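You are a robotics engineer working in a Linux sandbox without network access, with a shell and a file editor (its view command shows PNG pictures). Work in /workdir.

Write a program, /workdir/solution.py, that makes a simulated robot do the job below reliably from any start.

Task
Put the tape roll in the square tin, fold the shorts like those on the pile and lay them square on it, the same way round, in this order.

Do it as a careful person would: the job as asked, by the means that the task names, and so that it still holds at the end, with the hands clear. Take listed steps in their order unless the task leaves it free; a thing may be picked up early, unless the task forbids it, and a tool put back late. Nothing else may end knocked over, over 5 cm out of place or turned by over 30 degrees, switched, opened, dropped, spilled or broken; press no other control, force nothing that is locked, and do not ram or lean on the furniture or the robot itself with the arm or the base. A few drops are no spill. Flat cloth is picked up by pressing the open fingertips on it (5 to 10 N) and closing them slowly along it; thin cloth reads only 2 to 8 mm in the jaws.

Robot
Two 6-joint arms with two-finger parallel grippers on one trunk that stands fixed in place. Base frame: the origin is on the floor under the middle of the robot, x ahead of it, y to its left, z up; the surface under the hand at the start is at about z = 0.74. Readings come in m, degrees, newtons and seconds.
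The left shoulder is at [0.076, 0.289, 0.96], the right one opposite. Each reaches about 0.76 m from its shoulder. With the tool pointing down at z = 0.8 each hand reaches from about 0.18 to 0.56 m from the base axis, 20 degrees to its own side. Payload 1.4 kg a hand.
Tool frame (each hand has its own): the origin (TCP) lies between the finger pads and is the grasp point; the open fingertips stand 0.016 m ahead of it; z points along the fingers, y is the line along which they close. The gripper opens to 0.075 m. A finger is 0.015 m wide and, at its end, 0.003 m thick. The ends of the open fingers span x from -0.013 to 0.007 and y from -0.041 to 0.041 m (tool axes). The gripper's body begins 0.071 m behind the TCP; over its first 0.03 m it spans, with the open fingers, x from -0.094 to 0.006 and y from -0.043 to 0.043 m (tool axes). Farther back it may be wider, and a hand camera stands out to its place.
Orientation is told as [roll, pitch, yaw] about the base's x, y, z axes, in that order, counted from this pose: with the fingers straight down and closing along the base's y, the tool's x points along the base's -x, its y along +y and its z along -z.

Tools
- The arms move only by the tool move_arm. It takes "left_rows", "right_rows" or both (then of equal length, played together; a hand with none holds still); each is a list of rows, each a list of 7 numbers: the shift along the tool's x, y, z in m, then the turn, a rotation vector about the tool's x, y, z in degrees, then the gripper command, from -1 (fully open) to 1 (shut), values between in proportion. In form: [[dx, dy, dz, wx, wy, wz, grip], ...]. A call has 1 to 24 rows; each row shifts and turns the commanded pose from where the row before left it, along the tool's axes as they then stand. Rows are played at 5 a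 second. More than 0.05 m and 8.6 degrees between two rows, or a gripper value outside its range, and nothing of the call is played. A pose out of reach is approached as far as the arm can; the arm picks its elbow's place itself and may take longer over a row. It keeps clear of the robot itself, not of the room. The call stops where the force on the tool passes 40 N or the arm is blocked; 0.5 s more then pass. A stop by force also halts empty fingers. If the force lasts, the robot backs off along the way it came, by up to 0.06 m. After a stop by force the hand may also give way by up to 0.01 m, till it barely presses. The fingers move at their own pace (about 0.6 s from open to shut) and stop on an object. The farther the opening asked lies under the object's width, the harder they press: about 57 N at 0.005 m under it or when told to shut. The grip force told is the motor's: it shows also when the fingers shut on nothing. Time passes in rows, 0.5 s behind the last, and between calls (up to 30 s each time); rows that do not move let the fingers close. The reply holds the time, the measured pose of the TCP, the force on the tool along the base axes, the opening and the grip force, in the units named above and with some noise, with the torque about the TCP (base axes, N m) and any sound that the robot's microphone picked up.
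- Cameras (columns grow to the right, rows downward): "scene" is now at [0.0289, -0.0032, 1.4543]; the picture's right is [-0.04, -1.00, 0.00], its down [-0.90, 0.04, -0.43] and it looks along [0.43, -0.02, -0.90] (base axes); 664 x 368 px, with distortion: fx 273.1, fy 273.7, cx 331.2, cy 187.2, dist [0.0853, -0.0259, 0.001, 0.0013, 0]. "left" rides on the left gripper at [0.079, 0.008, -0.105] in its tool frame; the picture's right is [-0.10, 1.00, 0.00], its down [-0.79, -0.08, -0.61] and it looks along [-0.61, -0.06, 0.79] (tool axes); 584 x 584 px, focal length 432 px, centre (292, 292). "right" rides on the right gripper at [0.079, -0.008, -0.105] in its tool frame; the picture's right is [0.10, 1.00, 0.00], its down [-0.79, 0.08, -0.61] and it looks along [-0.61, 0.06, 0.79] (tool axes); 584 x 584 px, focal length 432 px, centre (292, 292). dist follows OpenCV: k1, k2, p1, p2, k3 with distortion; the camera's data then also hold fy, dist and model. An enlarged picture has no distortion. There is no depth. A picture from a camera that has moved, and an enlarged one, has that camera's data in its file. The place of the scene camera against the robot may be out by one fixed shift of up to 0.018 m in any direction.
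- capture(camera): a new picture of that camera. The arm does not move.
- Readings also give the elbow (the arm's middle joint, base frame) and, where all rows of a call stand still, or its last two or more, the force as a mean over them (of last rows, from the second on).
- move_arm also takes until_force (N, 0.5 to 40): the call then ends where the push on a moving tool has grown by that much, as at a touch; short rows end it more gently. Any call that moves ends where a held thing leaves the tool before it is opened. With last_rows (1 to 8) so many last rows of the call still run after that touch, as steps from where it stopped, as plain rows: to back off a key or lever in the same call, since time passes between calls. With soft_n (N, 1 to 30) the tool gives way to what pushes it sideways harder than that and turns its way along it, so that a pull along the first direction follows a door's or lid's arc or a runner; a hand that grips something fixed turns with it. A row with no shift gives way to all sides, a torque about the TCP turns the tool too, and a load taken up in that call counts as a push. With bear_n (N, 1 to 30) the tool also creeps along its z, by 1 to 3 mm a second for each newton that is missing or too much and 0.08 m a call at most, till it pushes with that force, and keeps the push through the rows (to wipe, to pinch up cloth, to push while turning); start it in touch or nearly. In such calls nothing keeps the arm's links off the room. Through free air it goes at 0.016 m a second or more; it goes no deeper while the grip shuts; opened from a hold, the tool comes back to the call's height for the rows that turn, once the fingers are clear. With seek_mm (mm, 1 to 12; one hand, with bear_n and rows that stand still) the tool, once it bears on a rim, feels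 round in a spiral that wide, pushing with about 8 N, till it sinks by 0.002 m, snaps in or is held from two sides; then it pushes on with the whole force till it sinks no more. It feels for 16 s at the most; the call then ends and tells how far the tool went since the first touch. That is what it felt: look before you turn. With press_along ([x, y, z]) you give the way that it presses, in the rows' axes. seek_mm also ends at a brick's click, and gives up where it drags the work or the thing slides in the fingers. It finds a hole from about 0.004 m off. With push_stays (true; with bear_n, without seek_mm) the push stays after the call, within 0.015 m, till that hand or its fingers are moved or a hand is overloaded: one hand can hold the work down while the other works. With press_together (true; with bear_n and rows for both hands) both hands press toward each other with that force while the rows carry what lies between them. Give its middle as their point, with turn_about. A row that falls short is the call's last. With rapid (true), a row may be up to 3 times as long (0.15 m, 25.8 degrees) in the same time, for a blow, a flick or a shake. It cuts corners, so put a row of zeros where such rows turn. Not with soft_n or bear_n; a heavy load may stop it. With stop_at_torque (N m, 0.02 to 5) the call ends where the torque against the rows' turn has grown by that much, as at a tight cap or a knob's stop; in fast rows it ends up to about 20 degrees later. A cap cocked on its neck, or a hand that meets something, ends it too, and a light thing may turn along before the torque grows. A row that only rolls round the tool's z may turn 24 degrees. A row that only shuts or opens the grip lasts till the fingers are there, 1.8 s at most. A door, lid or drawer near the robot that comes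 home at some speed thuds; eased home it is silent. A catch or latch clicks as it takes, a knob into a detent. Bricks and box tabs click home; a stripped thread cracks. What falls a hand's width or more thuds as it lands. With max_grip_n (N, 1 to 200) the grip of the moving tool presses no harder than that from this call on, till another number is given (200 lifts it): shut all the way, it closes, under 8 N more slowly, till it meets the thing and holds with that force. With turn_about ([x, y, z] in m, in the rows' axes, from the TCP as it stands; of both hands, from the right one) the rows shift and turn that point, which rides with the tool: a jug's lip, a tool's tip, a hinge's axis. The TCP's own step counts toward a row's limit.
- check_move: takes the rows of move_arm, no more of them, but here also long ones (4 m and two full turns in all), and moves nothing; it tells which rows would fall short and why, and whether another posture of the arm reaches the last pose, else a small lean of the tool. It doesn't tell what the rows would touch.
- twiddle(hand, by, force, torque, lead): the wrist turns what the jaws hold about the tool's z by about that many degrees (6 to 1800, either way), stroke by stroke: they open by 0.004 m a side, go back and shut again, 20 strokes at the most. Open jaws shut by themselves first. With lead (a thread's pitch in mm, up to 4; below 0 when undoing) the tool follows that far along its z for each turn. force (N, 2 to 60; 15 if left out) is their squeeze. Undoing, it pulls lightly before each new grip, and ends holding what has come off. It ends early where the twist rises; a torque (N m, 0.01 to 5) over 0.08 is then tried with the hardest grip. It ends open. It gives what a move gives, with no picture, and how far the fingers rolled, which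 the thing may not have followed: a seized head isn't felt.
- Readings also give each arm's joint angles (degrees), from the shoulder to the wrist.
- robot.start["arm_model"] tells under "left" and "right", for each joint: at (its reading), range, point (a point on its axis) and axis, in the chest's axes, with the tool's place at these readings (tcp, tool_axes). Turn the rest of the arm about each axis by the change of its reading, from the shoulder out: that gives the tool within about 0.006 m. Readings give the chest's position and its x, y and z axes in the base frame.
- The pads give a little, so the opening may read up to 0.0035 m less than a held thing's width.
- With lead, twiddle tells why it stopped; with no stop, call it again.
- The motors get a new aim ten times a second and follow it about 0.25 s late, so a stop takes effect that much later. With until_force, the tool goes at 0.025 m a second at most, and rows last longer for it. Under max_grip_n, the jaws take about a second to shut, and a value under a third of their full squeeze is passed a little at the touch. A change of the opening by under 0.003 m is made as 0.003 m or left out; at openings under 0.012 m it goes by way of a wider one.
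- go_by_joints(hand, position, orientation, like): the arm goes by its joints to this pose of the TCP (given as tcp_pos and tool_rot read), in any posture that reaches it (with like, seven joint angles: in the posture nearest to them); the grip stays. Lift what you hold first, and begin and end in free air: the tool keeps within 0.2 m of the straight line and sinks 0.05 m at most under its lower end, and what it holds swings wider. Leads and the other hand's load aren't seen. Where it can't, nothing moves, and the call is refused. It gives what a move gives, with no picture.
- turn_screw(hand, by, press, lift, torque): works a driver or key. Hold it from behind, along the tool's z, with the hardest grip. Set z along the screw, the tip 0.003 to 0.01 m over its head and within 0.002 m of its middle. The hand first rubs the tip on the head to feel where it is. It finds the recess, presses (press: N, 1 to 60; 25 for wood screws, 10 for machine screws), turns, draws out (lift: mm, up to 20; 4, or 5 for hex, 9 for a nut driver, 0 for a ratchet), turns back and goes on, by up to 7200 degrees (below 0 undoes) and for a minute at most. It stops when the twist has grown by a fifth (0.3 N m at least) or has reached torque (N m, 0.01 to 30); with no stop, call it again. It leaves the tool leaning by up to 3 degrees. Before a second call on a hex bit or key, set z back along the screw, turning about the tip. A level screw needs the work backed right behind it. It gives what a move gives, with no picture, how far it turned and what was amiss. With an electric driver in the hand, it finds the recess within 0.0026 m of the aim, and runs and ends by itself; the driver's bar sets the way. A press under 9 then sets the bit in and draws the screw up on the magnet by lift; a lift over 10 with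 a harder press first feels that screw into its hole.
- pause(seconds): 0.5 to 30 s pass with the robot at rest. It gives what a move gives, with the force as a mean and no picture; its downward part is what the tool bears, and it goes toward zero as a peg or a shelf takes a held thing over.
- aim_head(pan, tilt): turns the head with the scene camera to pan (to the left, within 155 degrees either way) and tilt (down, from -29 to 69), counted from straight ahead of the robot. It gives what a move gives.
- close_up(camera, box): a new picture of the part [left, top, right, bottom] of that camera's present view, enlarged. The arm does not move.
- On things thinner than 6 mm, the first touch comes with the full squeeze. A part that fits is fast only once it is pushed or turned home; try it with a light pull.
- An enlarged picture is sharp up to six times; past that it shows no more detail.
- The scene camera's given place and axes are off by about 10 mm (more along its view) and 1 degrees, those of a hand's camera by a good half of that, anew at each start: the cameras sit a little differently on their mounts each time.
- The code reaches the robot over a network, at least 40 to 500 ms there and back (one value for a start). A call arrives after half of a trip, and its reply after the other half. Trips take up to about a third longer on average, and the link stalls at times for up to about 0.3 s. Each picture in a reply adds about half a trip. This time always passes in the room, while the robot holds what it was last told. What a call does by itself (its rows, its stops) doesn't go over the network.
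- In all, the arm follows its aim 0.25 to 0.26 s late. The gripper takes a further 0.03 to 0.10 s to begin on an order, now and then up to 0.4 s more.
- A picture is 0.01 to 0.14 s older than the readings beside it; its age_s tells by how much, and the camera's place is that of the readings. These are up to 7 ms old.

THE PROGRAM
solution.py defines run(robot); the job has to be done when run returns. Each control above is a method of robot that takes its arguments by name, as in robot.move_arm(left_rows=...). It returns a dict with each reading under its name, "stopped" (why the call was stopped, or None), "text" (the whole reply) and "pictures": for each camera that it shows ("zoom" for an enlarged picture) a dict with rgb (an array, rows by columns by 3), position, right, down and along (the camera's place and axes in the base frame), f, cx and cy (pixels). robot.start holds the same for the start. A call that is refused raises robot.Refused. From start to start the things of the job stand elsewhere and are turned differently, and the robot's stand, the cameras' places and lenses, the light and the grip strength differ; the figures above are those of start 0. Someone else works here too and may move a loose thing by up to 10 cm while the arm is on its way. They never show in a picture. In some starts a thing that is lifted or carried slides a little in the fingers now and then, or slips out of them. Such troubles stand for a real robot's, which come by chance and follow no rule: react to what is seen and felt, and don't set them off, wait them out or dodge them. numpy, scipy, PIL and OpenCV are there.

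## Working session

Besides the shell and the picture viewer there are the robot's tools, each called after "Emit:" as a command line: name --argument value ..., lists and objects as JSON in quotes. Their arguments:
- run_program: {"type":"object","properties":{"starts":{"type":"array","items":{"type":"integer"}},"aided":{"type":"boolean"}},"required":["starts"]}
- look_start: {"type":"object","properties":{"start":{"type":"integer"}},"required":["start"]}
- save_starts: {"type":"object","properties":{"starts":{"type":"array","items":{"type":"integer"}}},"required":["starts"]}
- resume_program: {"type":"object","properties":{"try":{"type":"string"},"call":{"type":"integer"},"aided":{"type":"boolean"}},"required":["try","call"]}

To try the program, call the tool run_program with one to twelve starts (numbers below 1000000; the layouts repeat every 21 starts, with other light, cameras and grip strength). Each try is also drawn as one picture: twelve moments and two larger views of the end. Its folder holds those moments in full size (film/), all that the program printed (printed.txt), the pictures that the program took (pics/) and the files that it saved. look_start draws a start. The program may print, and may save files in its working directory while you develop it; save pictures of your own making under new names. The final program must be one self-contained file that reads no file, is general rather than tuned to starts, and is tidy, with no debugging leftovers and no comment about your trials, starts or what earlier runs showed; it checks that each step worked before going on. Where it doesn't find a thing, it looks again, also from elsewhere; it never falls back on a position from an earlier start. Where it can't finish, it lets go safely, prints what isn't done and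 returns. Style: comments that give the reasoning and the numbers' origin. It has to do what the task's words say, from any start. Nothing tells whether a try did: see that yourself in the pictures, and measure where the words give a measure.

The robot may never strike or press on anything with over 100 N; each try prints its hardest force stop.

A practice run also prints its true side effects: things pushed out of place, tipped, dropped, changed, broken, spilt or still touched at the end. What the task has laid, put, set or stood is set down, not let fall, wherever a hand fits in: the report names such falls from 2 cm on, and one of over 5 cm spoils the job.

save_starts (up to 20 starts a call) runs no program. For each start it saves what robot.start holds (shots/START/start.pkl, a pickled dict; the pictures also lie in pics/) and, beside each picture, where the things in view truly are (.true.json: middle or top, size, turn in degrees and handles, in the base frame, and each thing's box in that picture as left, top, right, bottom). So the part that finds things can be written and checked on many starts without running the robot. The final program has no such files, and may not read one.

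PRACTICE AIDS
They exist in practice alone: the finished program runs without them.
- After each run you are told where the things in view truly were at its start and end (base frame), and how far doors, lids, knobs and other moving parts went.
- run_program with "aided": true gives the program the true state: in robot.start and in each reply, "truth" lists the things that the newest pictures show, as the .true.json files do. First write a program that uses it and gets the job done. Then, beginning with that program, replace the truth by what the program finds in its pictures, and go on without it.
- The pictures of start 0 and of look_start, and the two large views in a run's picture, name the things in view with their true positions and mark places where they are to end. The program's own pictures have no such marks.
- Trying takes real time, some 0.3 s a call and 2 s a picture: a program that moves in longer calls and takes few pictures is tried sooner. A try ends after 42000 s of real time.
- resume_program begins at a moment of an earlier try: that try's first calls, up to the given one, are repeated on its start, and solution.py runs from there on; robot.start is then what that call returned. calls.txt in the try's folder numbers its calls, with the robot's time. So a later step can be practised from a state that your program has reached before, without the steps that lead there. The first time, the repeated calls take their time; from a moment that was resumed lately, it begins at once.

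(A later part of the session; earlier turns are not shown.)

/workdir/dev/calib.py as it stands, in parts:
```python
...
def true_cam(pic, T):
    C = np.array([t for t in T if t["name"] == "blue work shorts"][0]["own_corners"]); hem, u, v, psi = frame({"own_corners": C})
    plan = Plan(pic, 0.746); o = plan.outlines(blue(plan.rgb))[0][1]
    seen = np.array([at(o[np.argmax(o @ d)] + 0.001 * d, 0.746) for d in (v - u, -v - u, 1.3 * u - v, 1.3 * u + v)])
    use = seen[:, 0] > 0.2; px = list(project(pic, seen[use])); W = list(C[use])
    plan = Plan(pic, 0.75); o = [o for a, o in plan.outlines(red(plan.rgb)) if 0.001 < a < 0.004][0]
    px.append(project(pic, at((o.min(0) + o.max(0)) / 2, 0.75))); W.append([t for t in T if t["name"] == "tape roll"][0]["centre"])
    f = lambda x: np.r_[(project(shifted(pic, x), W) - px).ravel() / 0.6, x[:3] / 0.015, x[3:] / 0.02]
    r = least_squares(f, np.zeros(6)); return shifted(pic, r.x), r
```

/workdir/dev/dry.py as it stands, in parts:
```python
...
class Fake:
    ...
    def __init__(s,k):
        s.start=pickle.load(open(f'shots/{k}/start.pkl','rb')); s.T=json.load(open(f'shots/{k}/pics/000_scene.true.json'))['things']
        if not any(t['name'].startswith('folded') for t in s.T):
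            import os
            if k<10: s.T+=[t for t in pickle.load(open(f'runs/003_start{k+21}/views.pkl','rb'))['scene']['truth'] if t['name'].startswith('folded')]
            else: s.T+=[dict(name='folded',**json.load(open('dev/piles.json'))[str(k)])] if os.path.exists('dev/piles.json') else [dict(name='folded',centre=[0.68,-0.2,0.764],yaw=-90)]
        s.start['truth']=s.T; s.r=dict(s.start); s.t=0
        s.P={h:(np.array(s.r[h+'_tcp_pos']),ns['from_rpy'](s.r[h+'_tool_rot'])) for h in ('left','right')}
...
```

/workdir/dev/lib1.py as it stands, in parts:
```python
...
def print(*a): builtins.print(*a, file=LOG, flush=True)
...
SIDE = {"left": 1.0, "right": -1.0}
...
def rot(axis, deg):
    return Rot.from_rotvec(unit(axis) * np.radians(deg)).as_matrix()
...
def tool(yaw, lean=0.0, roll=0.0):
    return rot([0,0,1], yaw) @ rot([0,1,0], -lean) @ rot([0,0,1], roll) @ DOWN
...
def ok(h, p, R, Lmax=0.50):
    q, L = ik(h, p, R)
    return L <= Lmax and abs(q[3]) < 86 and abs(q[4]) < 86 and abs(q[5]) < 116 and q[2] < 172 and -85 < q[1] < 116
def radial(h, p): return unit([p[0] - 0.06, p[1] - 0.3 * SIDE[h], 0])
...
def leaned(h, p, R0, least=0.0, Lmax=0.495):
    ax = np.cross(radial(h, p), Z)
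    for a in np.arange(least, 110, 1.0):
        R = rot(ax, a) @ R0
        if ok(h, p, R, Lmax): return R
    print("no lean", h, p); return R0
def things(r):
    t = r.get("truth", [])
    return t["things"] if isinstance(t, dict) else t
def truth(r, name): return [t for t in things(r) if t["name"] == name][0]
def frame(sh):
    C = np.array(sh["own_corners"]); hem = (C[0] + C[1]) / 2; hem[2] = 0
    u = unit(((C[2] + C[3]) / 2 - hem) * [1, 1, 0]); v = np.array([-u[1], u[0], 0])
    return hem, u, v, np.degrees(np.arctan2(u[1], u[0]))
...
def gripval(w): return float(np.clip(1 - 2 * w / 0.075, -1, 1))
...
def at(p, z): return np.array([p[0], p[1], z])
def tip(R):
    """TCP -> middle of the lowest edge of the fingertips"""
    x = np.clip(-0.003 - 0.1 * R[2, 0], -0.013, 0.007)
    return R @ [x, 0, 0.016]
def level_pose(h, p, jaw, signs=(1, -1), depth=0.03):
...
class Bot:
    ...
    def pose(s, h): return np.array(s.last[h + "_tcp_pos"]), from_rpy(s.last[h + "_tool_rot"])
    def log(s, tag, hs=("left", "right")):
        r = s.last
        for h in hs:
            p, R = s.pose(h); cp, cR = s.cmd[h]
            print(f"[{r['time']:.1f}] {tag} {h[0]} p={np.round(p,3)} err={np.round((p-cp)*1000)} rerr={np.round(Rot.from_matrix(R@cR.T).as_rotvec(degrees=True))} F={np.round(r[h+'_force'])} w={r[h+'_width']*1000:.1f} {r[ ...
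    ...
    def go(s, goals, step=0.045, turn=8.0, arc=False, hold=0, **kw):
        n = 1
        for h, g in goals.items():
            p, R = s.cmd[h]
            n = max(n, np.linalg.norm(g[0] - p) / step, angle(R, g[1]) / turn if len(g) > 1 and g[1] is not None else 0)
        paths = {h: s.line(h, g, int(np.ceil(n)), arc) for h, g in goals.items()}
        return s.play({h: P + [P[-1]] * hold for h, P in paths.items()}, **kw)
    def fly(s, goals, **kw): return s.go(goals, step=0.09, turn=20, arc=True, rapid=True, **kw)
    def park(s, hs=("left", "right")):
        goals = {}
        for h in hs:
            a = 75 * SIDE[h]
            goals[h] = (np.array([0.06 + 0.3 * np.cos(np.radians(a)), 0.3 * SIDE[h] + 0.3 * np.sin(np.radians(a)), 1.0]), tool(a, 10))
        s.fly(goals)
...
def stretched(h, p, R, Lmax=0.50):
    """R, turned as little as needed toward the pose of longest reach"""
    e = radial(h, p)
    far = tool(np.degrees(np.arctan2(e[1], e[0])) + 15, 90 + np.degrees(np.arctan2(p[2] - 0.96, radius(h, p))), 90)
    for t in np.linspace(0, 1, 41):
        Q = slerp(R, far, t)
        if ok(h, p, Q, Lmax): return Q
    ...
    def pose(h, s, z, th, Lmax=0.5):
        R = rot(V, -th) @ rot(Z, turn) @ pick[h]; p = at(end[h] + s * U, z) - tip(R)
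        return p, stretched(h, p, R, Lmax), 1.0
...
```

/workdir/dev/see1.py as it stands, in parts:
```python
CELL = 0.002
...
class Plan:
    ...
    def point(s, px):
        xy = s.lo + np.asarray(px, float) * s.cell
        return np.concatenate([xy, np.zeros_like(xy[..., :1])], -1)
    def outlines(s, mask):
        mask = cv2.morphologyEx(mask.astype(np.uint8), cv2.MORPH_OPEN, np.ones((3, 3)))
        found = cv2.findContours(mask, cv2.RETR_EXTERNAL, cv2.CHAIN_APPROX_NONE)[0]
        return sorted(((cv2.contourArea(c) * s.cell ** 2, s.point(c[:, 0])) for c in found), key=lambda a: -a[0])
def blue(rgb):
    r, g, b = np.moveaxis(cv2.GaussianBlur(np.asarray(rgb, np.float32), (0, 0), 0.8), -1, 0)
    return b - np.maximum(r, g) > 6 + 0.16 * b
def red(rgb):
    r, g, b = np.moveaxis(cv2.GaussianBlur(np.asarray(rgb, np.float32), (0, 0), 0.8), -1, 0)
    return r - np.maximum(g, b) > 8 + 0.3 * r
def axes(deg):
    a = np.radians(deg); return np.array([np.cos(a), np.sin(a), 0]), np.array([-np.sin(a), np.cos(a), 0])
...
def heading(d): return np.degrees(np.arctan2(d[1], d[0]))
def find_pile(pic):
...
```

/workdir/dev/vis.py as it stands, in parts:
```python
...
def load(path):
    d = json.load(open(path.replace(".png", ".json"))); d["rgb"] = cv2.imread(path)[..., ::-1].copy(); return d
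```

```bash
cd /workdir; cat > dev/t3.py <<'E'
import json
exec(open('dev/lib1.py').read()+open('dev/see1.py').read()+open('dev/calib.py').read()); print=builtins.print
ims=[]
for s in range(21,31):
    v=pickle.load(open(f'runs/003_start{s}/views.pkl','rb'))
    pic=v['scene']['pictures']['scene']
    im=pic['rgb'].copy(); b=blue(im); r=red(im); im[b]=(0,0,255); im[r]=(255,255,0); ims.append(im[40:300,90:600])
    plan=Plan(pic,0.75); print(s,[round(a,4) for a,o in plan.outlines(red(plan.rgb))[:4]],[round(a,4) for a,o in plan.outlines(blue(plan.rgb))[:4]])
cv2.imwrite('m0.png',np.vstack([np.hstack(ims[i:i+3]) for i in range(0,9,3)])[...,::-1])
E
python3 dev/t3.py
```

```text
21 [0.001] [0.225, 0.0654]
22 [0.002] [0.231, 0.0687]
23 [0.0007, 0.0001] [0.235, 0.0699]
24 [0.0009, 0.0] [0.2521, 0.0722]
25 [0.0007] [0.2319, 0.0712]
26 [0.001] [0.2323, 0.0699]
27 [0.0021] [0.2312, 0.0689]
28 [0.0021] [0.221, 0.0638, 0.0036, 0.0004]
29 [0.0008] [0.2254, 0.0688, 0.0077]
30 [0.0008] [0.2353, 0.0713]
```

View /workdir/m0.png

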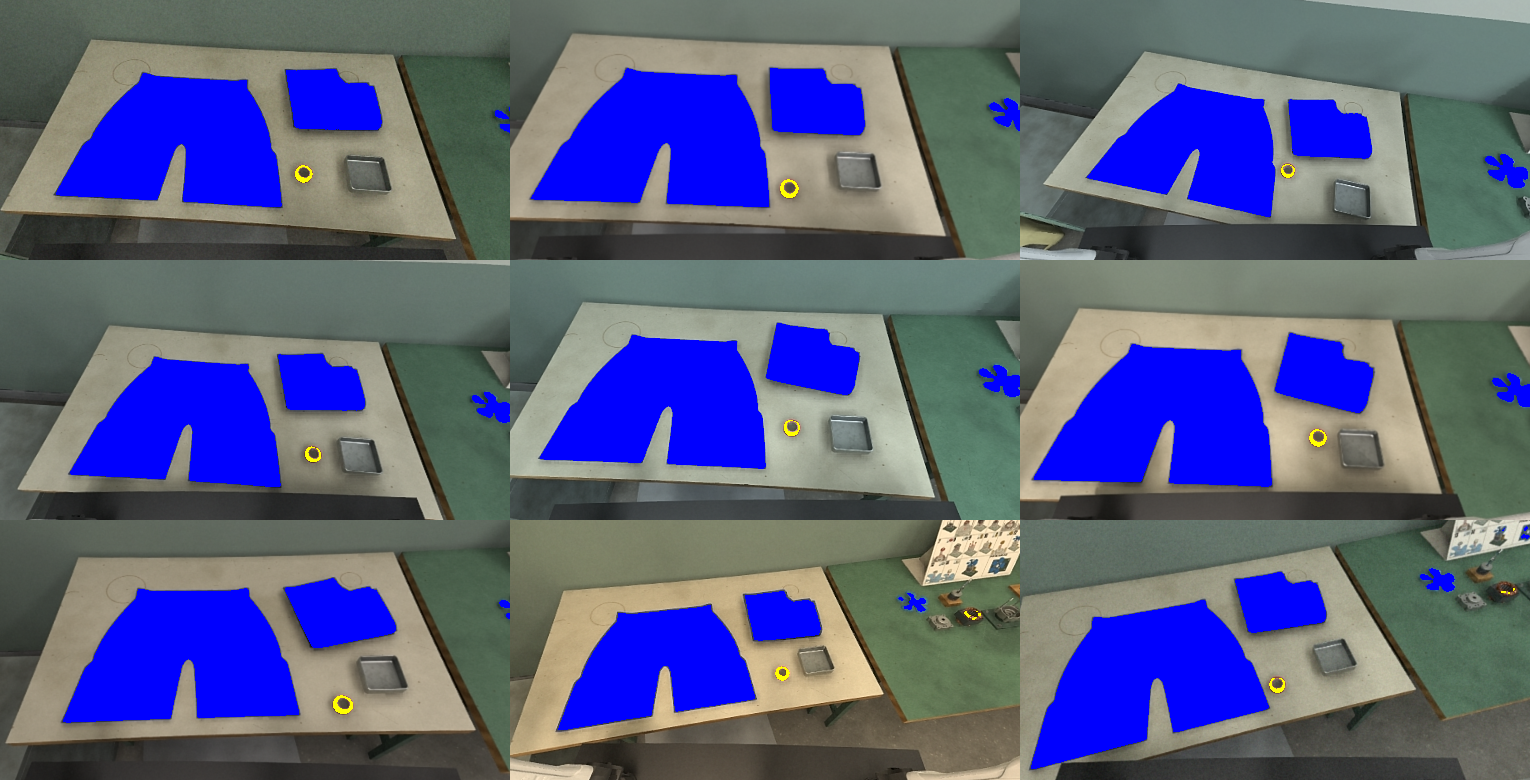

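```bash
cd /workdir; python3 - <<'E'
s=open('dev/see1.py').read()
s=s.replace("return b - np.maximum(r, g) > 6 + 0.16 * b","return b - np.maximum(r, g) > 7 + 0.11 * b")
s+='''def find_tape(pic, near=None):
    plan = Plan(pic, TABLE + 0.01)
    for c in cv2.findContours(red(plan.rgb).astype(np.uint8), cv2.RETR_EXTERNAL, cv2.CHAIN_APPROX_NONE)[0]:
        m = cv2.moments(cv2.convexHull(c))
        if 0.001 < m["m00"] * CELL ** 2 < 0.005: return plan.point([m["m10"] / m["m00"], m["m01"] / m["m00"]])
'''
open('dev/see1.py','w').write(s)
s=open('dev/calib.py').read()
s=s.replace('''    plan = Plan(pic, 0.75); o = [o for a, o in plan.outlines(red(plan.rgb)) if 0.001 < a < 0.004][0]
''','').replace("at((o.min(0) + o.max(0)) / 2, 0.75)","at(find_tape(pic), 0.75)")
open('dev/calib.py','w').write(s)
E
python3 dev/t2.py
```

```text
21 shift [  3. -10.  21.] rot [-0.2 -0.5  0.8] res 3.3 near 0.9 left -1.1 far 25.8 right -29.8 -31.2 h [-2.6  1.1  0.2] low -0.6 -1.0 -2.0
22 shift [-18.  -8.  24.] rot [-0.4  0.3 -0.2] res 2.6 near 0.8 left -0.7 far 26.2 right -30.2 -31.2 h [-3.   0.8 -0. ] low -0.7 -1.2 -3.0
23 shift [-1. -9. 15.] rot [-0.4 -0.2 -0.4] res 1.1 near 0.8 left -0.7 far 26.5 right -30.2 -31.4 h [-2.6  0.8 -0. ] low -0.4 -0.5 -3.0
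24 shift [ 18.  -4. -15.] rot [-0.9 -0.7  0.6] res 2.1 near 0.8 left -0.8 far 26.2 right -29.7 -31.2 h [-2.1  0.6 -0.6] low -0.5 -0.9 -2.0
25 shift [ 6. -3. 16.] rot [ 0.5  0.  -0.3] res 2.2 near 0.6 left -0.3 far 25.8 right -30.6 -31.3 h [-2.8  0.9  0.2]
26 shift [ -8. -14.  18.] rot [0.4 0.6 0. ] res 2.6 near 1.0 left -0.5 far 25.9 right -30.5 -31.1 h [-2.9  0.2 -0.8] low -0.3 -0.3 -3.0
27 shift [-1. -3. 19.] rot [0.2 0.2 0.7] res 2.7 near 0.8 left -1.0 far 26.1 right -29.5 -31.4 h [-2.5 -0.2 -0.6]
28 shift [-9. -8. 33.] rot [-0.2 -0.   0.8] res 1.7 near 1.1 left -1.2 far 26.0 right -30.3 -31.5 h [-3.4 -0.2  0.1]
29 shift [ -9. -13.  18.] rot [ 0.3 -0.4 -0.2] res 1.5
30 shift [-1. -3. 11.] rot [ 0.   0.2 -0.1] res 2.9 near 0.4 left -0.6 far 26.3 right -29.5 -31.3 h [-1.3  0.4 -0.3] low -0.5 -0.4 -2.0
```

```bash
cd /workdir; cat >> dev/see1.py <<'E'
def pile_seen(pic):
    p = find_pile(pic); psi = (p["h"][1] + p["h"][2]) / 2; U, V = axes(psi)
    return (p["near"] @ U) * U + (p["left"] @ V) * V, U, V, psi
E
cat > dev/q4.py <<'E'

def run(robot):
    b = Bot(robot); D = {}
    def shot(tag, *cams):
        for c in cams:
            r = robot.capture(camera=c)
            D[tag, c] = dict(pic=r["pictures"][c], truth=things(r), pose={h: b.pose(h) for h in SIDE}, cmd=dict(b.cmd), w={h: b.last[h + "_width"] for h in SIDE})
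    robot.aim_head(pan=0, tilt=60); D["start"] = things(robot.start)
    hem, u, v, psi = frame(truth(robot.start, "blue work shorts")); P = lambda a, c: hem + a * u + c * v
    b.park(); shot("park", "scene")
    cam, _ = true_cam(D["park", "scene"]["pic"], D["park", "scene"]["truth"] + D["start"])
    o, U, V, ppsi = pile_seen(cam)
    def hover(goals):
        b.fly({h: (at(b.cmd[h][0], max(b.cmd[h][0][2], 0.84)),) for h in goals})
        b.fly({h: (p - tip(R) + 0.04 * Z, R, g) for h, (p, R, g) in goals.items()})
        b.go({h: (p - tip(R), R, g) for h, (p, R, g) in goals.items()}, step=0.02)
    T = lambda n: at(truth({"truth": sum([d["truth"] for k, d in D.items() if k != "start"][::-1], []) + D["start"]}, n)["centre"], 0)
    c = P(0.07, 0.296); R0 = level_pose("left", c, v); tape = T("tape roll"); Rt = leaned("right", at(tape, 0.75), tool(psi + 90))
    hover({"left": (at(c, 0.775), R0, -1.0), "right": (at(tape, 0.80), Rt, -1.0)}); shot("a", "left", "right", "scene")
    tape = T("tape roll"); off = b.pose("right")[0] - b.cmd["right"][0]
    b.go({"right": (at(tape, 0.80) - off,)}); b.go({"right": (at(tape, 0.758),)}, step=0.01)
    b.go({"right": (b.cmd["right"][0], Rt, 1.0)}, max_grip_n=15); b.log("tape", ["right"]); shot("grip", "right")
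    tin = T("square tin"); Rn = leaned("right", at(tin, 0.75), tool(psi + 45))
    d = P(0.07, -0.295)
    hover({"left": (at(d, 0.775), leaned("left", at(d - 0.06 * v, 0.76), R0), -1.0), "right": (at(tin, 0.81), Rn, 1.0)}); shot("b", "left", "right", "scene")
    tin = T("square tin"); b.go({"right": (at(tin, 0.81),)}); b.go({"right": (at(tin, 0.762),)}, step=0.01); b.log("set", ["right"])
    b.go({"right": (b.cmd["right"][0], Rn, gripval(0.062))}); b.go({"right": (at(tin, 0.84),)}); shot("put", "right")
    p = P(0.2, -0.025); R = next(Q for a in range(25, -20, -3) if ok("left", at(p, 0.76), Q := rot(u, -a) @ tool(psi + 90)))
    q = P(0.2, -0.27); Rr = next(R for yaw in (0, -10, -20, -30) if (R := level_pose("right", q, rot(Z, yaw) @ u, depth=0.04, signs=(-1,))) is not None)
    hover({"left": (at(p, 0.775), Q, -1.0)}); hover({"right": (at(q, 0.775), Rr, -1.0)}); shot("c", "left", "right", "scene")
    def rel(h, p, R): R = rot(V, -55) @ rot(Z, ppsi - psi) @ R; return (at(p, 0.81), stretched(h, at(p, 0.81) - tip(R), R), -1.0)
    l, r = rel("left", o - 0.02 * V, Q), rel("right", o - 0.26 * V, Rr)
    hover({"right": r}); hover({"left": l}); shot("d", "left", "right", "scene")
    b.fly({"left": (b.cmd["left"][0] - 0.1 * radial("left", o) + 0.1 * Z,)}); b.park(["left"])
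    for tag, p in (("e", o - 0.26 * V + 0.02 * U), ("f", o + 0.02 * U)):
        p = at(p, 0.82); hover({"right": (p, leaned("right", p, tool(heading(radial("right", p)))), -1.0)}); shot(tag, "right")
    b.park(); shot("end", "scene")
    pickle.dump(D, open("data.pkl", "wb"))
E
cat dev/lib1.py dev/see1.py dev/calib.py dev/q4.py > solution.py
python3 - <<'E'
s=open('/workdir/dev/dry.py').read()
a=s.index("        if not any(t['name']"); b=s.index("        s.start['truth']=s.T;")
s=s[:a]+"""        import glob
        f=glob.glob(f'runs/013_start{k}/data.pkl')+glob.glob(f'runs/014_start{k}/data.pkl')
        s.start['pictures']['scene']=pickle.load(open(f[0],'rb'))['park','scene']['pic'] if f else pickle.load(open(f'runs/003_start{k+21}/views.pkl','rb'))['scene']['pictures']['scene']
"""+s[b:]
open('/workdir/dev/dry.py','w').write(s)
E
python3 dev/dry.py 0 1 2 3 4 5 6 7 8 9; grep -E "==|UNRE|no l|smax" log.txt | cut -c1-150 | head -60; rm -f data.pkl
```

```text
== 0
UNREACHABLE left [ 0.53801361 -0.12557998  0.85657659] (array([ -39.73908897,   50.5846834 ,   84.45670882,   -5.43776588,
UNREACHABLE left [ 0.45229194 -0.1349428   0.92072074] (array([ -49.73189043,   33.14669845,  107.23125107,  -19.13878771,
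== 1
== 2
UNREACHABLE left [ 0.36872843 -0.11966395  0.87005093] (array([ -56.77477774,   31.87628693,  127.77058496,  -39.45148628,
UNREACHABLE left [ 0.33710514 -0.08094328  0.92005093] (array([ -57.7270234 ,   14.38669219,  138.29395069,  -32.27814242,
== 3
UNREACHABLE left [ 0.45843533 -0.1039679   0.85485808] (array([ -43.60428954,   38.00475985,  108.45760991,  -16.1215849 ,
UNREACHABLE left [ 0.40949885 -0.16077597  0.86981077] (array([ -55.98857177,   40.22931234,  112.02367697,  -32.61109469,
UNREACHABLE left [ 0.37750622 -0.12235743  0.91981077] (array([ -56.76277169,   24.37686406,  124.14179646,  -28.70186895,
== 4
== 5
== 6
UNREACHABLE left [ 0.5350095  -0.07772464  0.85113346] (array([ -35.55250181,   45.65820365,   90.81269257,   -1.02384777,
UNREACHABLE left [ 0.5258979  -0.15845196  0.85484462] (array([ -45.37236156,   53.21179856,   83.29752949,  -10.33806288,
== 7
no level pose right [0.52145043 0.0594702  0.        ] [0.98435014 0.1762237  0.        ]
== 8
no level pose right [0.50377692 0.06047492 0.        ] [0.972074   0.23467452 0.        ]
== 9
UNREACHABLE left [ 0.40550927 -0.00494495  0.84724321] (array([ -33.06238804,   23.88503723,  123.81009983,   -2.2610483 ,
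UNREACHABLE left [ 0.39568256 -0.08241164  0.85086482] (array([ -45.78566598,   29.19005548,  122.00729978,  -16.69348309,
UNREACHABLE left [ 0.37126764 -0.16173262  0.85448642] (array([ -58.00093252,   37.56939941,  115.41080132,  -27.25811741,
UNREACHABLE left [ 0.33171309 -0.24039747  0.85810803] (array([ -69.09397659,   48.35808704,  103.80228299,  -35.19588698,
UNREACHABLE left [ 0.33171309 -0.24039747  0.84477469] (array([ -69.09397659,   50.55485095,  103.57462216,  -37.16499005,
UNREACHABLE left [ 0.33171309 -0.24039747  0.83144136] (array([ -69.09397659,   52.81366782,  103.19396699,  -39.04315175,
UNREACHABLE left [ 0.33171309 -0.24039747  0.81810803] (array([ -69.09397659,   55.12930883,  102.66027659,  -40.82510236,
UNREACHABLE left [ 0.30731062 -0.19675125  0.86810803] (array([ -70.12514802,   39.86464724,  118.44087732,  -41.01507518,
UNREACHABLE left [ 0.28325808 -0.15292111  0.91810803] (array([ -71.38185136,   23.58378433,  130.5576364 ,  -36.4332517 ,
```

```bash
cd /workdir; sed -i 's/ + 15, 90 + np.degrees(np.arctan2(p\[2\] - 0.96, radius(h, p))), 90)/ - 10 * SIDE[h], 90 + np.degrees(np.arctan2(p[2] - 0.96, radius(h, p))), -90 * SIDE[h])/' dev/lib1.py; sed -i 's/rot(u, -a) @ tool(psi + 90)/rot(u, -a) @ tool(psi - 90)/' dev/q3.py dev/q4.py; cat dev/lib1.py dev/see1.py dev/calib.py dev/q4.py > solution.py; python3 dev/dry.py 0 1 2 3 4 5 6 7 8 9; grep -E "UNRE|no l|smax" log.txt | cut -c1-150 | head -60; rm -f data.pkl
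```

```text
UNREACHABLE left [0.51009184 0.20445263 0.93778883] (array([  0.47021032,  15.64700138, 113.49984229,  23.07818039,
UNREACHABLE left [0.49723419 0.30336825 0.94667614] (array([  17.11281247,   26.98266486,   91.28656479,   64.00427771,
UNREACHABLE left [0.46396627 0.39228179 0.95556345] (array([  29.68361481,   37.56237014,   70.90440499,   89.81690754,
UNREACHABLE left [0.4139634  0.46727426 0.96445076] (array([  39.46973976,   43.27616265,   56.77802745,  101.8308975 ,
UNREACHABLE left [0.35158225 0.52552857 0.97333807] (array([ 47.77438651,  41.94406452,  53.82327678, 102.74853675,
UNREACHABLE left [0.28156237 0.56542894 0.98222538] (array([ 55.70812998,  33.20778332,  63.04578397,  94.45290474,
UNREACHABLE left [0.46052391 0.18716404 0.93778883] (array([ -2.002881  ,   6.60694251, 124.31011952,  21.61203434,
UNREACHABLE left [0.45905941 0.28068038 0.94667614] (array([  15.46002893,   19.17253975,  102.19963139,   61.64916763,
UNREACHABLE left [0.4368984  0.36774857 0.95556345] (array([  28.25176754,   30.04833492,   82.63240145,   85.98043283,
UNREACHABLE left [0.3968466  0.44404016 0.96445076] (array([  38.10716515,   36.03639077,   68.67828003,   97.2759483 ,
UNREACHABLE left [0.34255437 0.50614913 0.97333807] (array([ 46.53084175,  36.08272628,  63.43576945,  98.98670541,
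UNREACHABLE left [0.27824868 0.55174093 0.98222538] (array([ 54.71385053,  29.64364062,  68.49271907,  92.50987831,
no level pose right [0.52145043 0.0594702  0.        ] [0.98435014 0.1762237  0.        ]
no level pose right [0.50377692 0.06047492 0.        ] [0.972074   0.23467452 0.        ]
```

Emit:
run_program --starts '[8,9,10,11,12,13,14,15,16,17,18,19]' --aided true

```text
start 8: the program ran to its end; ended at 58 s after 54 calls; force stops 0; side effects: none; picture: runs/013_start8/film.png
truly, at the start (base frame, m): tape roll middle [0.397, -0.055, 0.749], turned 12.0 degrees; tin top [0.491, -0.241, 0.744], turned -76.0 degrees; blue work shorts middle [0.477, 0.333, 0.743], its own corners (two of the hem, then the upper outer ends) [[0.17, 0.584, 0.747], [0.322, -0.032, 0.746], [0.759, 0.198, 0.747], [0.665, 0.579, 0.751]], the middle of its top edge [0.712, 0.39, 0.742], 100% lying open; square tin middle [0.491, -0.241, 0.755], turned -76.0 degrees
truly, at the end (base frame, m): tape roll middle [0.495, -0.241, 0.753], turned -36.0 degrees; tin top [0.491, -0.241, 0.744], turned -76.0 degrees; blue work shorts middle [0.477, 0.333, 0.743], its own corners (two of the hem, then the upper outer ends) [[0.17, 0.584, 0.747], [0.322, -0.032, 0.746], [0.759, 0.198, 0.747], [0.665, 0.579, 0.751]], the middle of its top edge [0.712, 0.39, 0.742], 100% lying open

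start 9: the program ran to its end; ended at 52 s after 54 calls; force stops 0; side effects: none; picture: runs/013_start9/film.png
truly, at the start (base frame, m): tape roll middle [0.24, -0.218, 0.749], turned -35.0 degrees; tin top [0.25, -0.324, 0.744], turned -4.0 degrees; blue work shorts middle [0.425, 0.165, 0.743], its own corners (two of the hem, then the upper outer ends) [[0.2, 0.491, 0.747], [0.174, -0.143, 0.746], [0.658, -0.043, 0.747], [0.673, 0.349, 0.751]], the middle of its top edge [0.666, 0.155, 0.742], 100% lying open; folded work shorts middle [0.508, -0.341, 0.764], turned -79.0 degrees; square tin middle [0.25, -0.324, 0.755], turned -4.0 degrees; folded work shorts middle [0.504, -0.346, 0.748], turned -81.0 degrees
truly, at the end (base frame, m): tape roll middle [0.255, -0.32, 0.753], turned -79.0 degrees; tin top [0.25, -0.324, 0.744], turned -4.0 degrees; blue work shorts middle [0.425, 0.165, 0.743], its own corners (two of the hem, then the upper outer ends) [[0.2, 0.491, 0.747], [0.174, -0.143, 0.746], [0.658, -0.043, 0.747], [0.673, 0.349, 0.751]], the middle of its top edge [0.666, 0.155, 0.742], 100% lying open; square tin middle [0.25, -0.324, 0.755], turned -4.0 degrees

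start 10: the program ran to its end; ended at 48 s after 54 calls; force stops 0; side effects: none; picture: runs/013_start10/film.png
truly, at the start (base frame, m): tape roll middle [0.368, -0.15, 0.749], turned -148.0 degrees; tin top [0.363, -0.29, 0.744], turned -92.0 degrees; blue work shorts middle [0.509, 0.264, 0.743], its own corners (two of the hem, then the upper outer ends) [[0.284, 0.591, 0.747], [0.258, -0.043, 0.746], [0.742, 0.056, 0.747], [0.757, 0.449, 0.751]], the middle of its top edge [0.75, 0.254, 0.742], 100% lying open; square tin middle [0.363, -0.29, 0.755], turned -92.0 degrees; folded work shorts middle [0.617, -0.246, 0.764], turned -84.0 degrees; folded work shorts middle [0.612, -0.254, 0.748], turned -86.0 degrees
truly, at the end (base frame, m): tape roll middle [0.369, -0.288, 0.753], turned 168.0 degrees; tin top [0.363, -0.29, 0.744], turned -92.0 degrees; blue work shorts middle [0.509, 0.264, 0.743], its own corners (two of the hem, then the upper outer ends) [[0.284, 0.591, 0.747], [0.258, -0.043, 0.746], [0.742, 0.056, 0.747], [0.757, 0.449, 0.751]], the middle of its top edge [0.75, 0.254, 0.742], 100% lying open; square tin middle [0.363, -0.29, 0.755], turned -92.0 degrees

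start 11: the program ran to its end; ended at 60 s after 54 calls; force stops 0; side effects: none; picture: runs/013_start11/film.png
truly, at the start (base frame, m): tape roll middle [0.395, -0.055, 0.749], turned 36.0 degrees; tin top [0.382, -0.251, 0.744], turned -89.0 degrees; blue work shorts middle [0.493, 0.312, 0.743], its own corners (two of the hem, then the upper outer ends) [[0.248, 0.623, 0.747], [0.262, -0.011, 0.746], [0.739, 0.119, 0.747], [0.73, 0.511, 0.751]], the middle of its top edge [0.735, 0.317, 0.742], 100% lying open; square tin middle [0.382, -0.251, 0.755], turned -89.0 degrees
truly, at the end (base frame, m): tape roll middle [0.384, -0.252, 0.753], turned -9.0 degrees; tin top [0.382, -0.251, 0.744], turned -89.0 degrees; blue work shorts middle [0.493, 0.312, 0.743], its own corners (two of the hem, then the upper outer ends) [[0.248, 0.623, 0.747], [0.262, -0.011, 0.746], [0.739, 0.119, 0.747], [0.73, 0.511, 0.751]], the middle of its top edge [0.735, 0.317, 0.742], 100% lying open

start 12: the program ran to its end; ended at 52 s after 54 calls; force stops 0; side effects: ws tape was dropped, not set down; tape roll was let fall 9 cm into its place; picture: runs/013_start12/film.png
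truly, at the start (base frame, m): tape roll middle [0.346, -0.155, 0.749], turned 104.0 degrees; tin top [0.469, -0.322, 0.744], turned -85.0 degrees; blue work shorts middle [0.543, 0.247, 0.743], its own corners (two of the hem, then the upper outer ends) [[0.278, 0.542, 0.747], [0.334, -0.09, 0.746], [0.801, 0.07, 0.747], [0.766, 0.462, 0.751]], the middle of its top edge [0.784, 0.268, 0.742], 100% lying open; square tin middle [0.469, -0.322, 0.755], turned -85.0 degrees
truly, at the end (base frame, m): tape roll middle [0.426, -0.225, 0.749], turned 87.0 degrees; tin top [0.469, -0.322, 0.744], turned -85.0 degrees; blue work shorts middle [0.543, 0.247, 0.743], its own corners (two of the hem, then the upper outer ends) [[0.278, 0.542, 0.747], [0.334, -0.09, 0.746], [0.801, 0.07, 0.747], [0.766, 0.462, 0.751]], the middle of its top edge [0.784, 0.268, 0.742], 100% lying open; folded work shorts middle [0.734, -0.231, 0.764], turned -105.0 degrees; folded work shorts middle [0.735, -0.228, 0.748], turned -108.0 degrees; square tin middle [0.469, -0.322, 0.755], turned -85.0 degrees

start 13: the program ran to its end; ended at 54 s after 54 calls; force stops 0; side effects: none; picture: runs/013_start13/film.png
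truly, at the start (base frame, m): tape roll middle [0.353, -0.149, 0.749], turned -175.0 degrees; tin top [0.352, -0.365, 0.744], turned -85.0 degrees; blue work shorts middle [0.431, 0.203, 0.743], its own corners (two of the hem, then the upper outer ends) [[0.169, 0.501, 0.747], [0.219, -0.132, 0.746], [0.688, 0.024, 0.747], [0.656, 0.416, 0.751]], the middle of its top edge [0.672, 0.222, 0.742], 100% lying open; square tin middle [0.352, -0.365, 0.755], turned -85.0 degrees; folded work shorts middle [0.61, -0.281, 0.764], turned -69.0 degrees; folded work shorts middle [0.605, -0.285, 0.748], turned -72.0 degrees
truly, at the end (base frame, m): tape roll middle [0.36, -0.34, 0.753], turned 141.0 degrees; tin top [0.353, -0.366, 0.744], turned -86.0 degrees; blue work shorts middle [0.431, 0.203, 0.743], its own corners (two of the hem, then the upper outer ends) [[0.169, 0.501, 0.747], [0.219, -0.132, 0.746], [0.688, 0.024, 0.747], [0.656, 0.416, 0.751]], the middle of its top edge [0.672, 0.222, 0.742], 100% lying open; square tin middle [0.353, -0.366, 0.755], turned -86.0 degrees

start 14: the program ran to its end; ended at 59 s after 54 calls; force stops 0; side effects: none; picture: runs/013_start14/film.png
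truly, at the start (base frame, m): tape roll middle [0.359, -0.195, 0.749], turned -101.0 degrees; tin top [0.397, -0.326, 0.744], turned -90.0 degrees; blue work shorts middle [0.52, 0.234, 0.743], its own corners (two of the hem, then the upper outer ends) [[0.282, 0.551, 0.747], [0.282, -0.083, 0.746], [0.762, 0.036, 0.747], [0.761, 0.429, 0.751]], the middle of its top edge [0.762, 0.234, 0.742], 100% lying open; square tin middle [0.397, -0.326, 0.755], turned -90.0 degrees
truly, at the end (base frame, m): tape roll middle [0.401, -0.326, 0.753], turned -149.0 degrees; tin top [0.397, -0.326, 0.744], turned -90.0 degrees; blue work shorts middle [0.52, 0.234, 0.743], its own corners (two of the hem, then the upper outer ends) [[0.282, 0.551, 0.747], [0.282, -0.083, 0.746], [0.762, 0.036, 0.747], [0.761, 0.429, 0.751]], the middle of its top edge [0.762, 0.234, 0.742], 100% lying open; square tin middle [0.397, -0.326, 0.755], turned -90.0 degrees

start 15: the program ran to its end; ended at 53 s after 54 calls; force stops 0; side effects: none; picture: runs/013_start15/film.png
truly, at the start (base frame, m): tape roll middle [0.337, -0.26, 0.749], turned 36.0 degrees; tin top [0.278, -0.398, 0.744], turned -103.0 degrees; blue work shorts middle [0.525, 0.119, 0.743], its own corners (two of the hem, then the upper outer ends) [[0.366, 0.482, 0.747], [0.221, -0.136, 0.746], [0.715, -0.129, 0.747], [0.804, 0.254, 0.751]], the middle of its top edge [0.761, 0.064, 0.742], 100% lying open; square tin middle [0.278, -0.398, 0.755], turned -103.0 degrees; folded work shorts middle [0.564, -0.389, 0.764], turned -85.0 degrees; folded work shorts middle [0.557, -0.39, 0.748], turned -88.0 degrees
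truly, at the end (base frame, m): tape roll middle [0.281, -0.397, 0.753], turned -10.0 degrees; tin top [0.278, -0.398, 0.744], turned -103.0 degrees; blue work shorts middle [0.525, 0.119, 0.743], its own corners (two of the hem, then the upper outer ends) [[0.366, 0.482, 0.747], [0.221, -0.136, 0.746], [0.715, -0.129, 0.747], [0.804, 0.254, 0.751]], the middle of its top edge [0.761, 0.064, 0.742], 100% lying open; square tin middle [0.278, -0.398, 0.755], turned -103.0 degrees

start 16: the program ran to its end; ended at 59 s after 55 calls; force stops 0; side effects: ws tape was dropped, not set down; tape roll was let fall 8 cm into its place; picture: runs/013_start16/film.png
truly, at the start (base frame, m): tape roll middle [0.304, -0.264, 0.749], turned 5.0 degrees; tin top [0.284, -0.401, 0.744], turned -94.0 degrees; blue work shorts middle [0.449, 0.148, 0.743], its own corners (two of the hem, then the upper outer ends) [[0.236, 0.483, 0.747], [0.188, -0.15, 0.746], [0.675, -0.068, 0.747], [0.704, 0.324, 0.751]], the middle of its top edge [0.69, 0.13, 0.742], 100% lying open; square tin middle [0.284, -0.401, 0.755], turned -94.0 degrees; folded work shorts middle [0.541, -0.319, 0.764], turned -93.0 degrees; folded work shorts middle [0.532, -0.333, 0.748], turned -96.0 degrees
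truly, at the end (base frame, m): tape roll middle [0.322, -0.259, 0.749], turned 11.0 degrees; tin top [0.284, -0.401, 0.744], turned -94.0 degrees; blue work shorts middle [0.449, 0.148, 0.743], its own corners (two of the hem, then the upper outer ends) [[0.236, 0.483, 0.747], [0.188, -0.15, 0.746], [0.675, -0.068, 0.747], [0.704, 0.324, 0.751]], the middle of its top edge [0.69, 0.13, 0.742], 100% lying open; square tin middle [0.284, -0.401, 0.755], turned -94.0 degrees

start 17: the program ran to its end; ended at 48 s after 54 calls; force stops 0; side effects: none; picture: runs/013_start17/film.png
truly, at the start (base frame, m): tape roll middle [0.328, -0.203, 0.749], turned -157.0 degrees; tin top [0.268, -0.323, 0.744], turned -99.0 degrees; blue work shorts middle [0.478, 0.21, 0.743], its own corners (two of the hem, then the upper outer ends) [[0.293, 0.561, 0.747], [0.193, -0.065, 0.746], [0.685, -0.024, 0.747], [0.747, 0.365, 0.751]], the middle of its top edge [0.717, 0.172, 0.742], 100% lying open; square tin middle [0.268, -0.323, 0.755], turned -99.0 degrees; folded work shorts middle [0.573, -0.285, 0.764], turned -89.0 degrees; folded work shorts middle [0.569, -0.292, 0.748], turned -92.0 degrees
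truly, at the end (base frame, m): tape roll middle [0.27, -0.325, 0.753], turned 153.0 degrees; tin top [0.268, -0.323, 0.744], turned -99.0 degrees; blue work shorts middle [0.478, 0.21, 0.743], its own corners (two of the hem, then the upper outer ends) [[0.293, 0.561, 0.747], [0.193, -0.065, 0.746], [0.685, -0.024, 0.747], [0.747, 0.365, 0.751]], the middle of its top edge [0.717, 0.172, 0.742], 100% lying open; square tin middle [0.268, -0.323, 0.755], turned -99.0 degrees; front end shield middle [0.28, -0.882, 0.754], turned -99.0 degrees

start 18: the program ran to its end; ended at 61 s after 54 calls; force stops 0; side effects: none; picture: runs/013_start18/film.png
truly, at the start (base frame, m): tape roll middle [0.376, -0.219, 0.749], turned -78.0 degrees; tin top [0.332, -0.359, 0.744], turned -91.0 degrees; blue work shorts middle [0.466, 0.198, 0.743], its own corners (two of the hem, then the upper outer ends) [[0.235, 0.52, 0.747], [0.222, -0.114, 0.746], [0.704, -0.005, 0.747], [0.711, 0.388, 0.751]], the middle of its top edge [0.708, 0.193, 0.742], 100% lying open; square tin middle [0.332, -0.359, 0.755], turned -91.0 degrees; folded work shorts middle [0.629, -0.282, 0.764], turned -83.0 degrees; folded work shorts middle [0.625, -0.29, 0.748], turned -85.0 degrees
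truly, at the end (base frame, m): tape roll middle [0.334, -0.362, 0.753], turned -121.0 degrees; tin top [0.332, -0.359, 0.744], turned -91.0 degrees; blue work shorts middle [0.466, 0.198, 0.743], its own corners (two of the hem, then the upper outer ends) [[0.235, 0.52, 0.747], [0.222, -0.114, 0.746], [0.704, -0.005, 0.747], [0.711, 0.388, 0.751]], the middle of its top edge [0.708, 0.193, 0.742], 100% lying open; square tin middle [0.332, -0.359, 0.755], turned -91.0 degrees

start 19: the program ran to its end; ended at 54 s after 54 calls; force stops 0; side effects: none; picture: runs/013_start19/film.png
truly, at the start (base frame, m): tape roll middle [0.459, -0.12, 0.749], turned 123.0 degrees; tin top [0.455, -0.255, 0.744], turned -85.0 degrees; blue work shorts middle [0.532, 0.313, 0.743], its own corners (two of the hem, then the upper outer ends) [[0.268, 0.609, 0.747], [0.321, -0.023, 0.746], [0.789, 0.135, 0.747], [0.756, 0.527, 0.751]], the middle of its top edge [0.773, 0.333, 0.742], 100% lying open; square tin middle [0.455, -0.255, 0.755], turned -85.0 degrees
truly, at the end (base frame, m): tape roll middle [0.459, -0.251, 0.753], turned 79.0 degrees; tin top [0.455, -0.255, 0.744], turned -85.0 degrees; blue work shorts middle [0.532, 0.313, 0.743], its own corners (two of the hem, then the upper outer ends) [[0.268, 0.609, 0.747], [0.321, -0.023, 0.746], [0.789, 0.135, 0.747], [0.756, 0.527, 0.751]], the middle of its top edge [0.773, 0.333, 0.742], 100% lying open
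```

```bash
cd /workdir; for k in 12 16 13 8; do grep -v -E "UNREACH|^ " runs/013_start$k/log.txt | cut -c1-220; echo; done; grep -h NOTE runs/013_start*/log.txt | cut -c1-200 | sort | uniq -c; cat > dev/t3.py <<'E'
import pickle,cv2,numpy as np
ims=[]
for k,tags in ((12,[('a','right'),('grip','right'),('b','right')]),(16,[('grip','right')]),(13,[('grip','right'),('b','right'),('put','right')]),(10,[('grip','right'),('b','right'),('a','left'),('b','left'),('c','left'),('c','right'),('d','left'),('d','right'),('e','right'),('f','right')]),(8,[('d','left'),('d','right'),('c','right')])):
    D=pickle.load(open(f'runs/013_start{k}/data.pkl','rb'))
    for t in tags:
        im=cv2.resize(D[t]['pic']['rgb'],(320,320),interpolation=cv2.INTER_AREA); cv2.putText(im,f'{k} {t[0]} {t[1]}',(3,14),0,0.5,(255,255,0)); ims.append(im)
cv2.imwrite('m0.png',np.vstack([np.hstack(ims[i:i+5]) for i in range(0,20,5)])[...,::-1])
E
python3 dev/t3.py
```

```text
[13.9] tape r p=[ 0.347 -0.155  0.76 ] err=[1. 0. 1.] rerr=[ 0. -0. -0.] F=[-1. -0.  2.] w=48.4 
NOTE stopped in row 7 (right hand): the held thing left the tool; the commanded pose is now the measured one []
[22.5] set r p=[ 0.472 -0.322  0.768] err=[3. 0. 5.] rerr=[-0. -0.  0.] F=[-1. -1.  1.] w=0.0 
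NOTE None [('left hand out of reach, approached as far as the arm can', 'row 2 (row 2: joint 6 at its end (1 is at the shoulder); short by 0.09 m and 16.0 degrees)')]
NOTE None [('left hand out of reach, approached as far as the arm can', 'row 1 (row 1: joint 6 at its end (1 is at the shoulder); short by 0.095 m and 17.0 degrees)')]

[14.0] tape r p=[ 0.306 -0.263  0.758] err=[ 2.  1. -0.] rerr=[ 0. -0. -0.] F=[0. 0. 1.] w=48.4 
NOTE stopped in row 2 (right hand): the held thing left the tool; the commanded pose is now the measured one []
[26.6] set r p=[ 0.286 -0.403  0.768] err=[ 2. -2.  6.] rerr=[-0. -0. -0.] F=[ 0. -1.  1.] w=0.0 

[14.0] tape r p=[ 0.357 -0.147  0.763] err=[4. 2. 5.] rerr=[ 0. -1.  0.] F=[2. 1. 3.] w=43.4 
[21.4] set r p=[ 0.355 -0.366  0.764] err=[ 3. -1.  2.] rerr=[-0. -1.  1.] F=[-0.  1.  3.] w=43.4 

[14.6] tape r p=[ 0.397 -0.054  0.762] err=[-0.  1.  4.] rerr=[ 0. -0. -0.] F=[-2. -2.  1.] w=49.4 
[23.1] set r p=[ 0.493 -0.24   0.769] err=[2. 1. 7.] rerr=[ 0. -0.  0.] F=[-5. -1.  3.] w=49.4 
no level pose right [0.50377692 0.06047492 0.        ] [0.972074   0.23467452 0.        ]

      1 NOTE None [('left hand out of reach, approached as far as the arm can', 'row 1 (row 1: joint 6 at its end (1 is at the shoulder); short by 0.095 m and 17.0 degrees)')]
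      1 NOTE None [('left hand out of reach, approached as far as the arm can', 'row 2 (row 2: joint 6 at its end (1 is at the shoulder); short by 0.09 m and 16.0 degrees)')]
      1 NOTE stopped in row 2 (right hand): the held thing left the tool; the commanded pose is now the measured one []
      1 NOTE stopped in row 7 (right hand): the held thing left the tool; the commanded pose is now the measured one []
```

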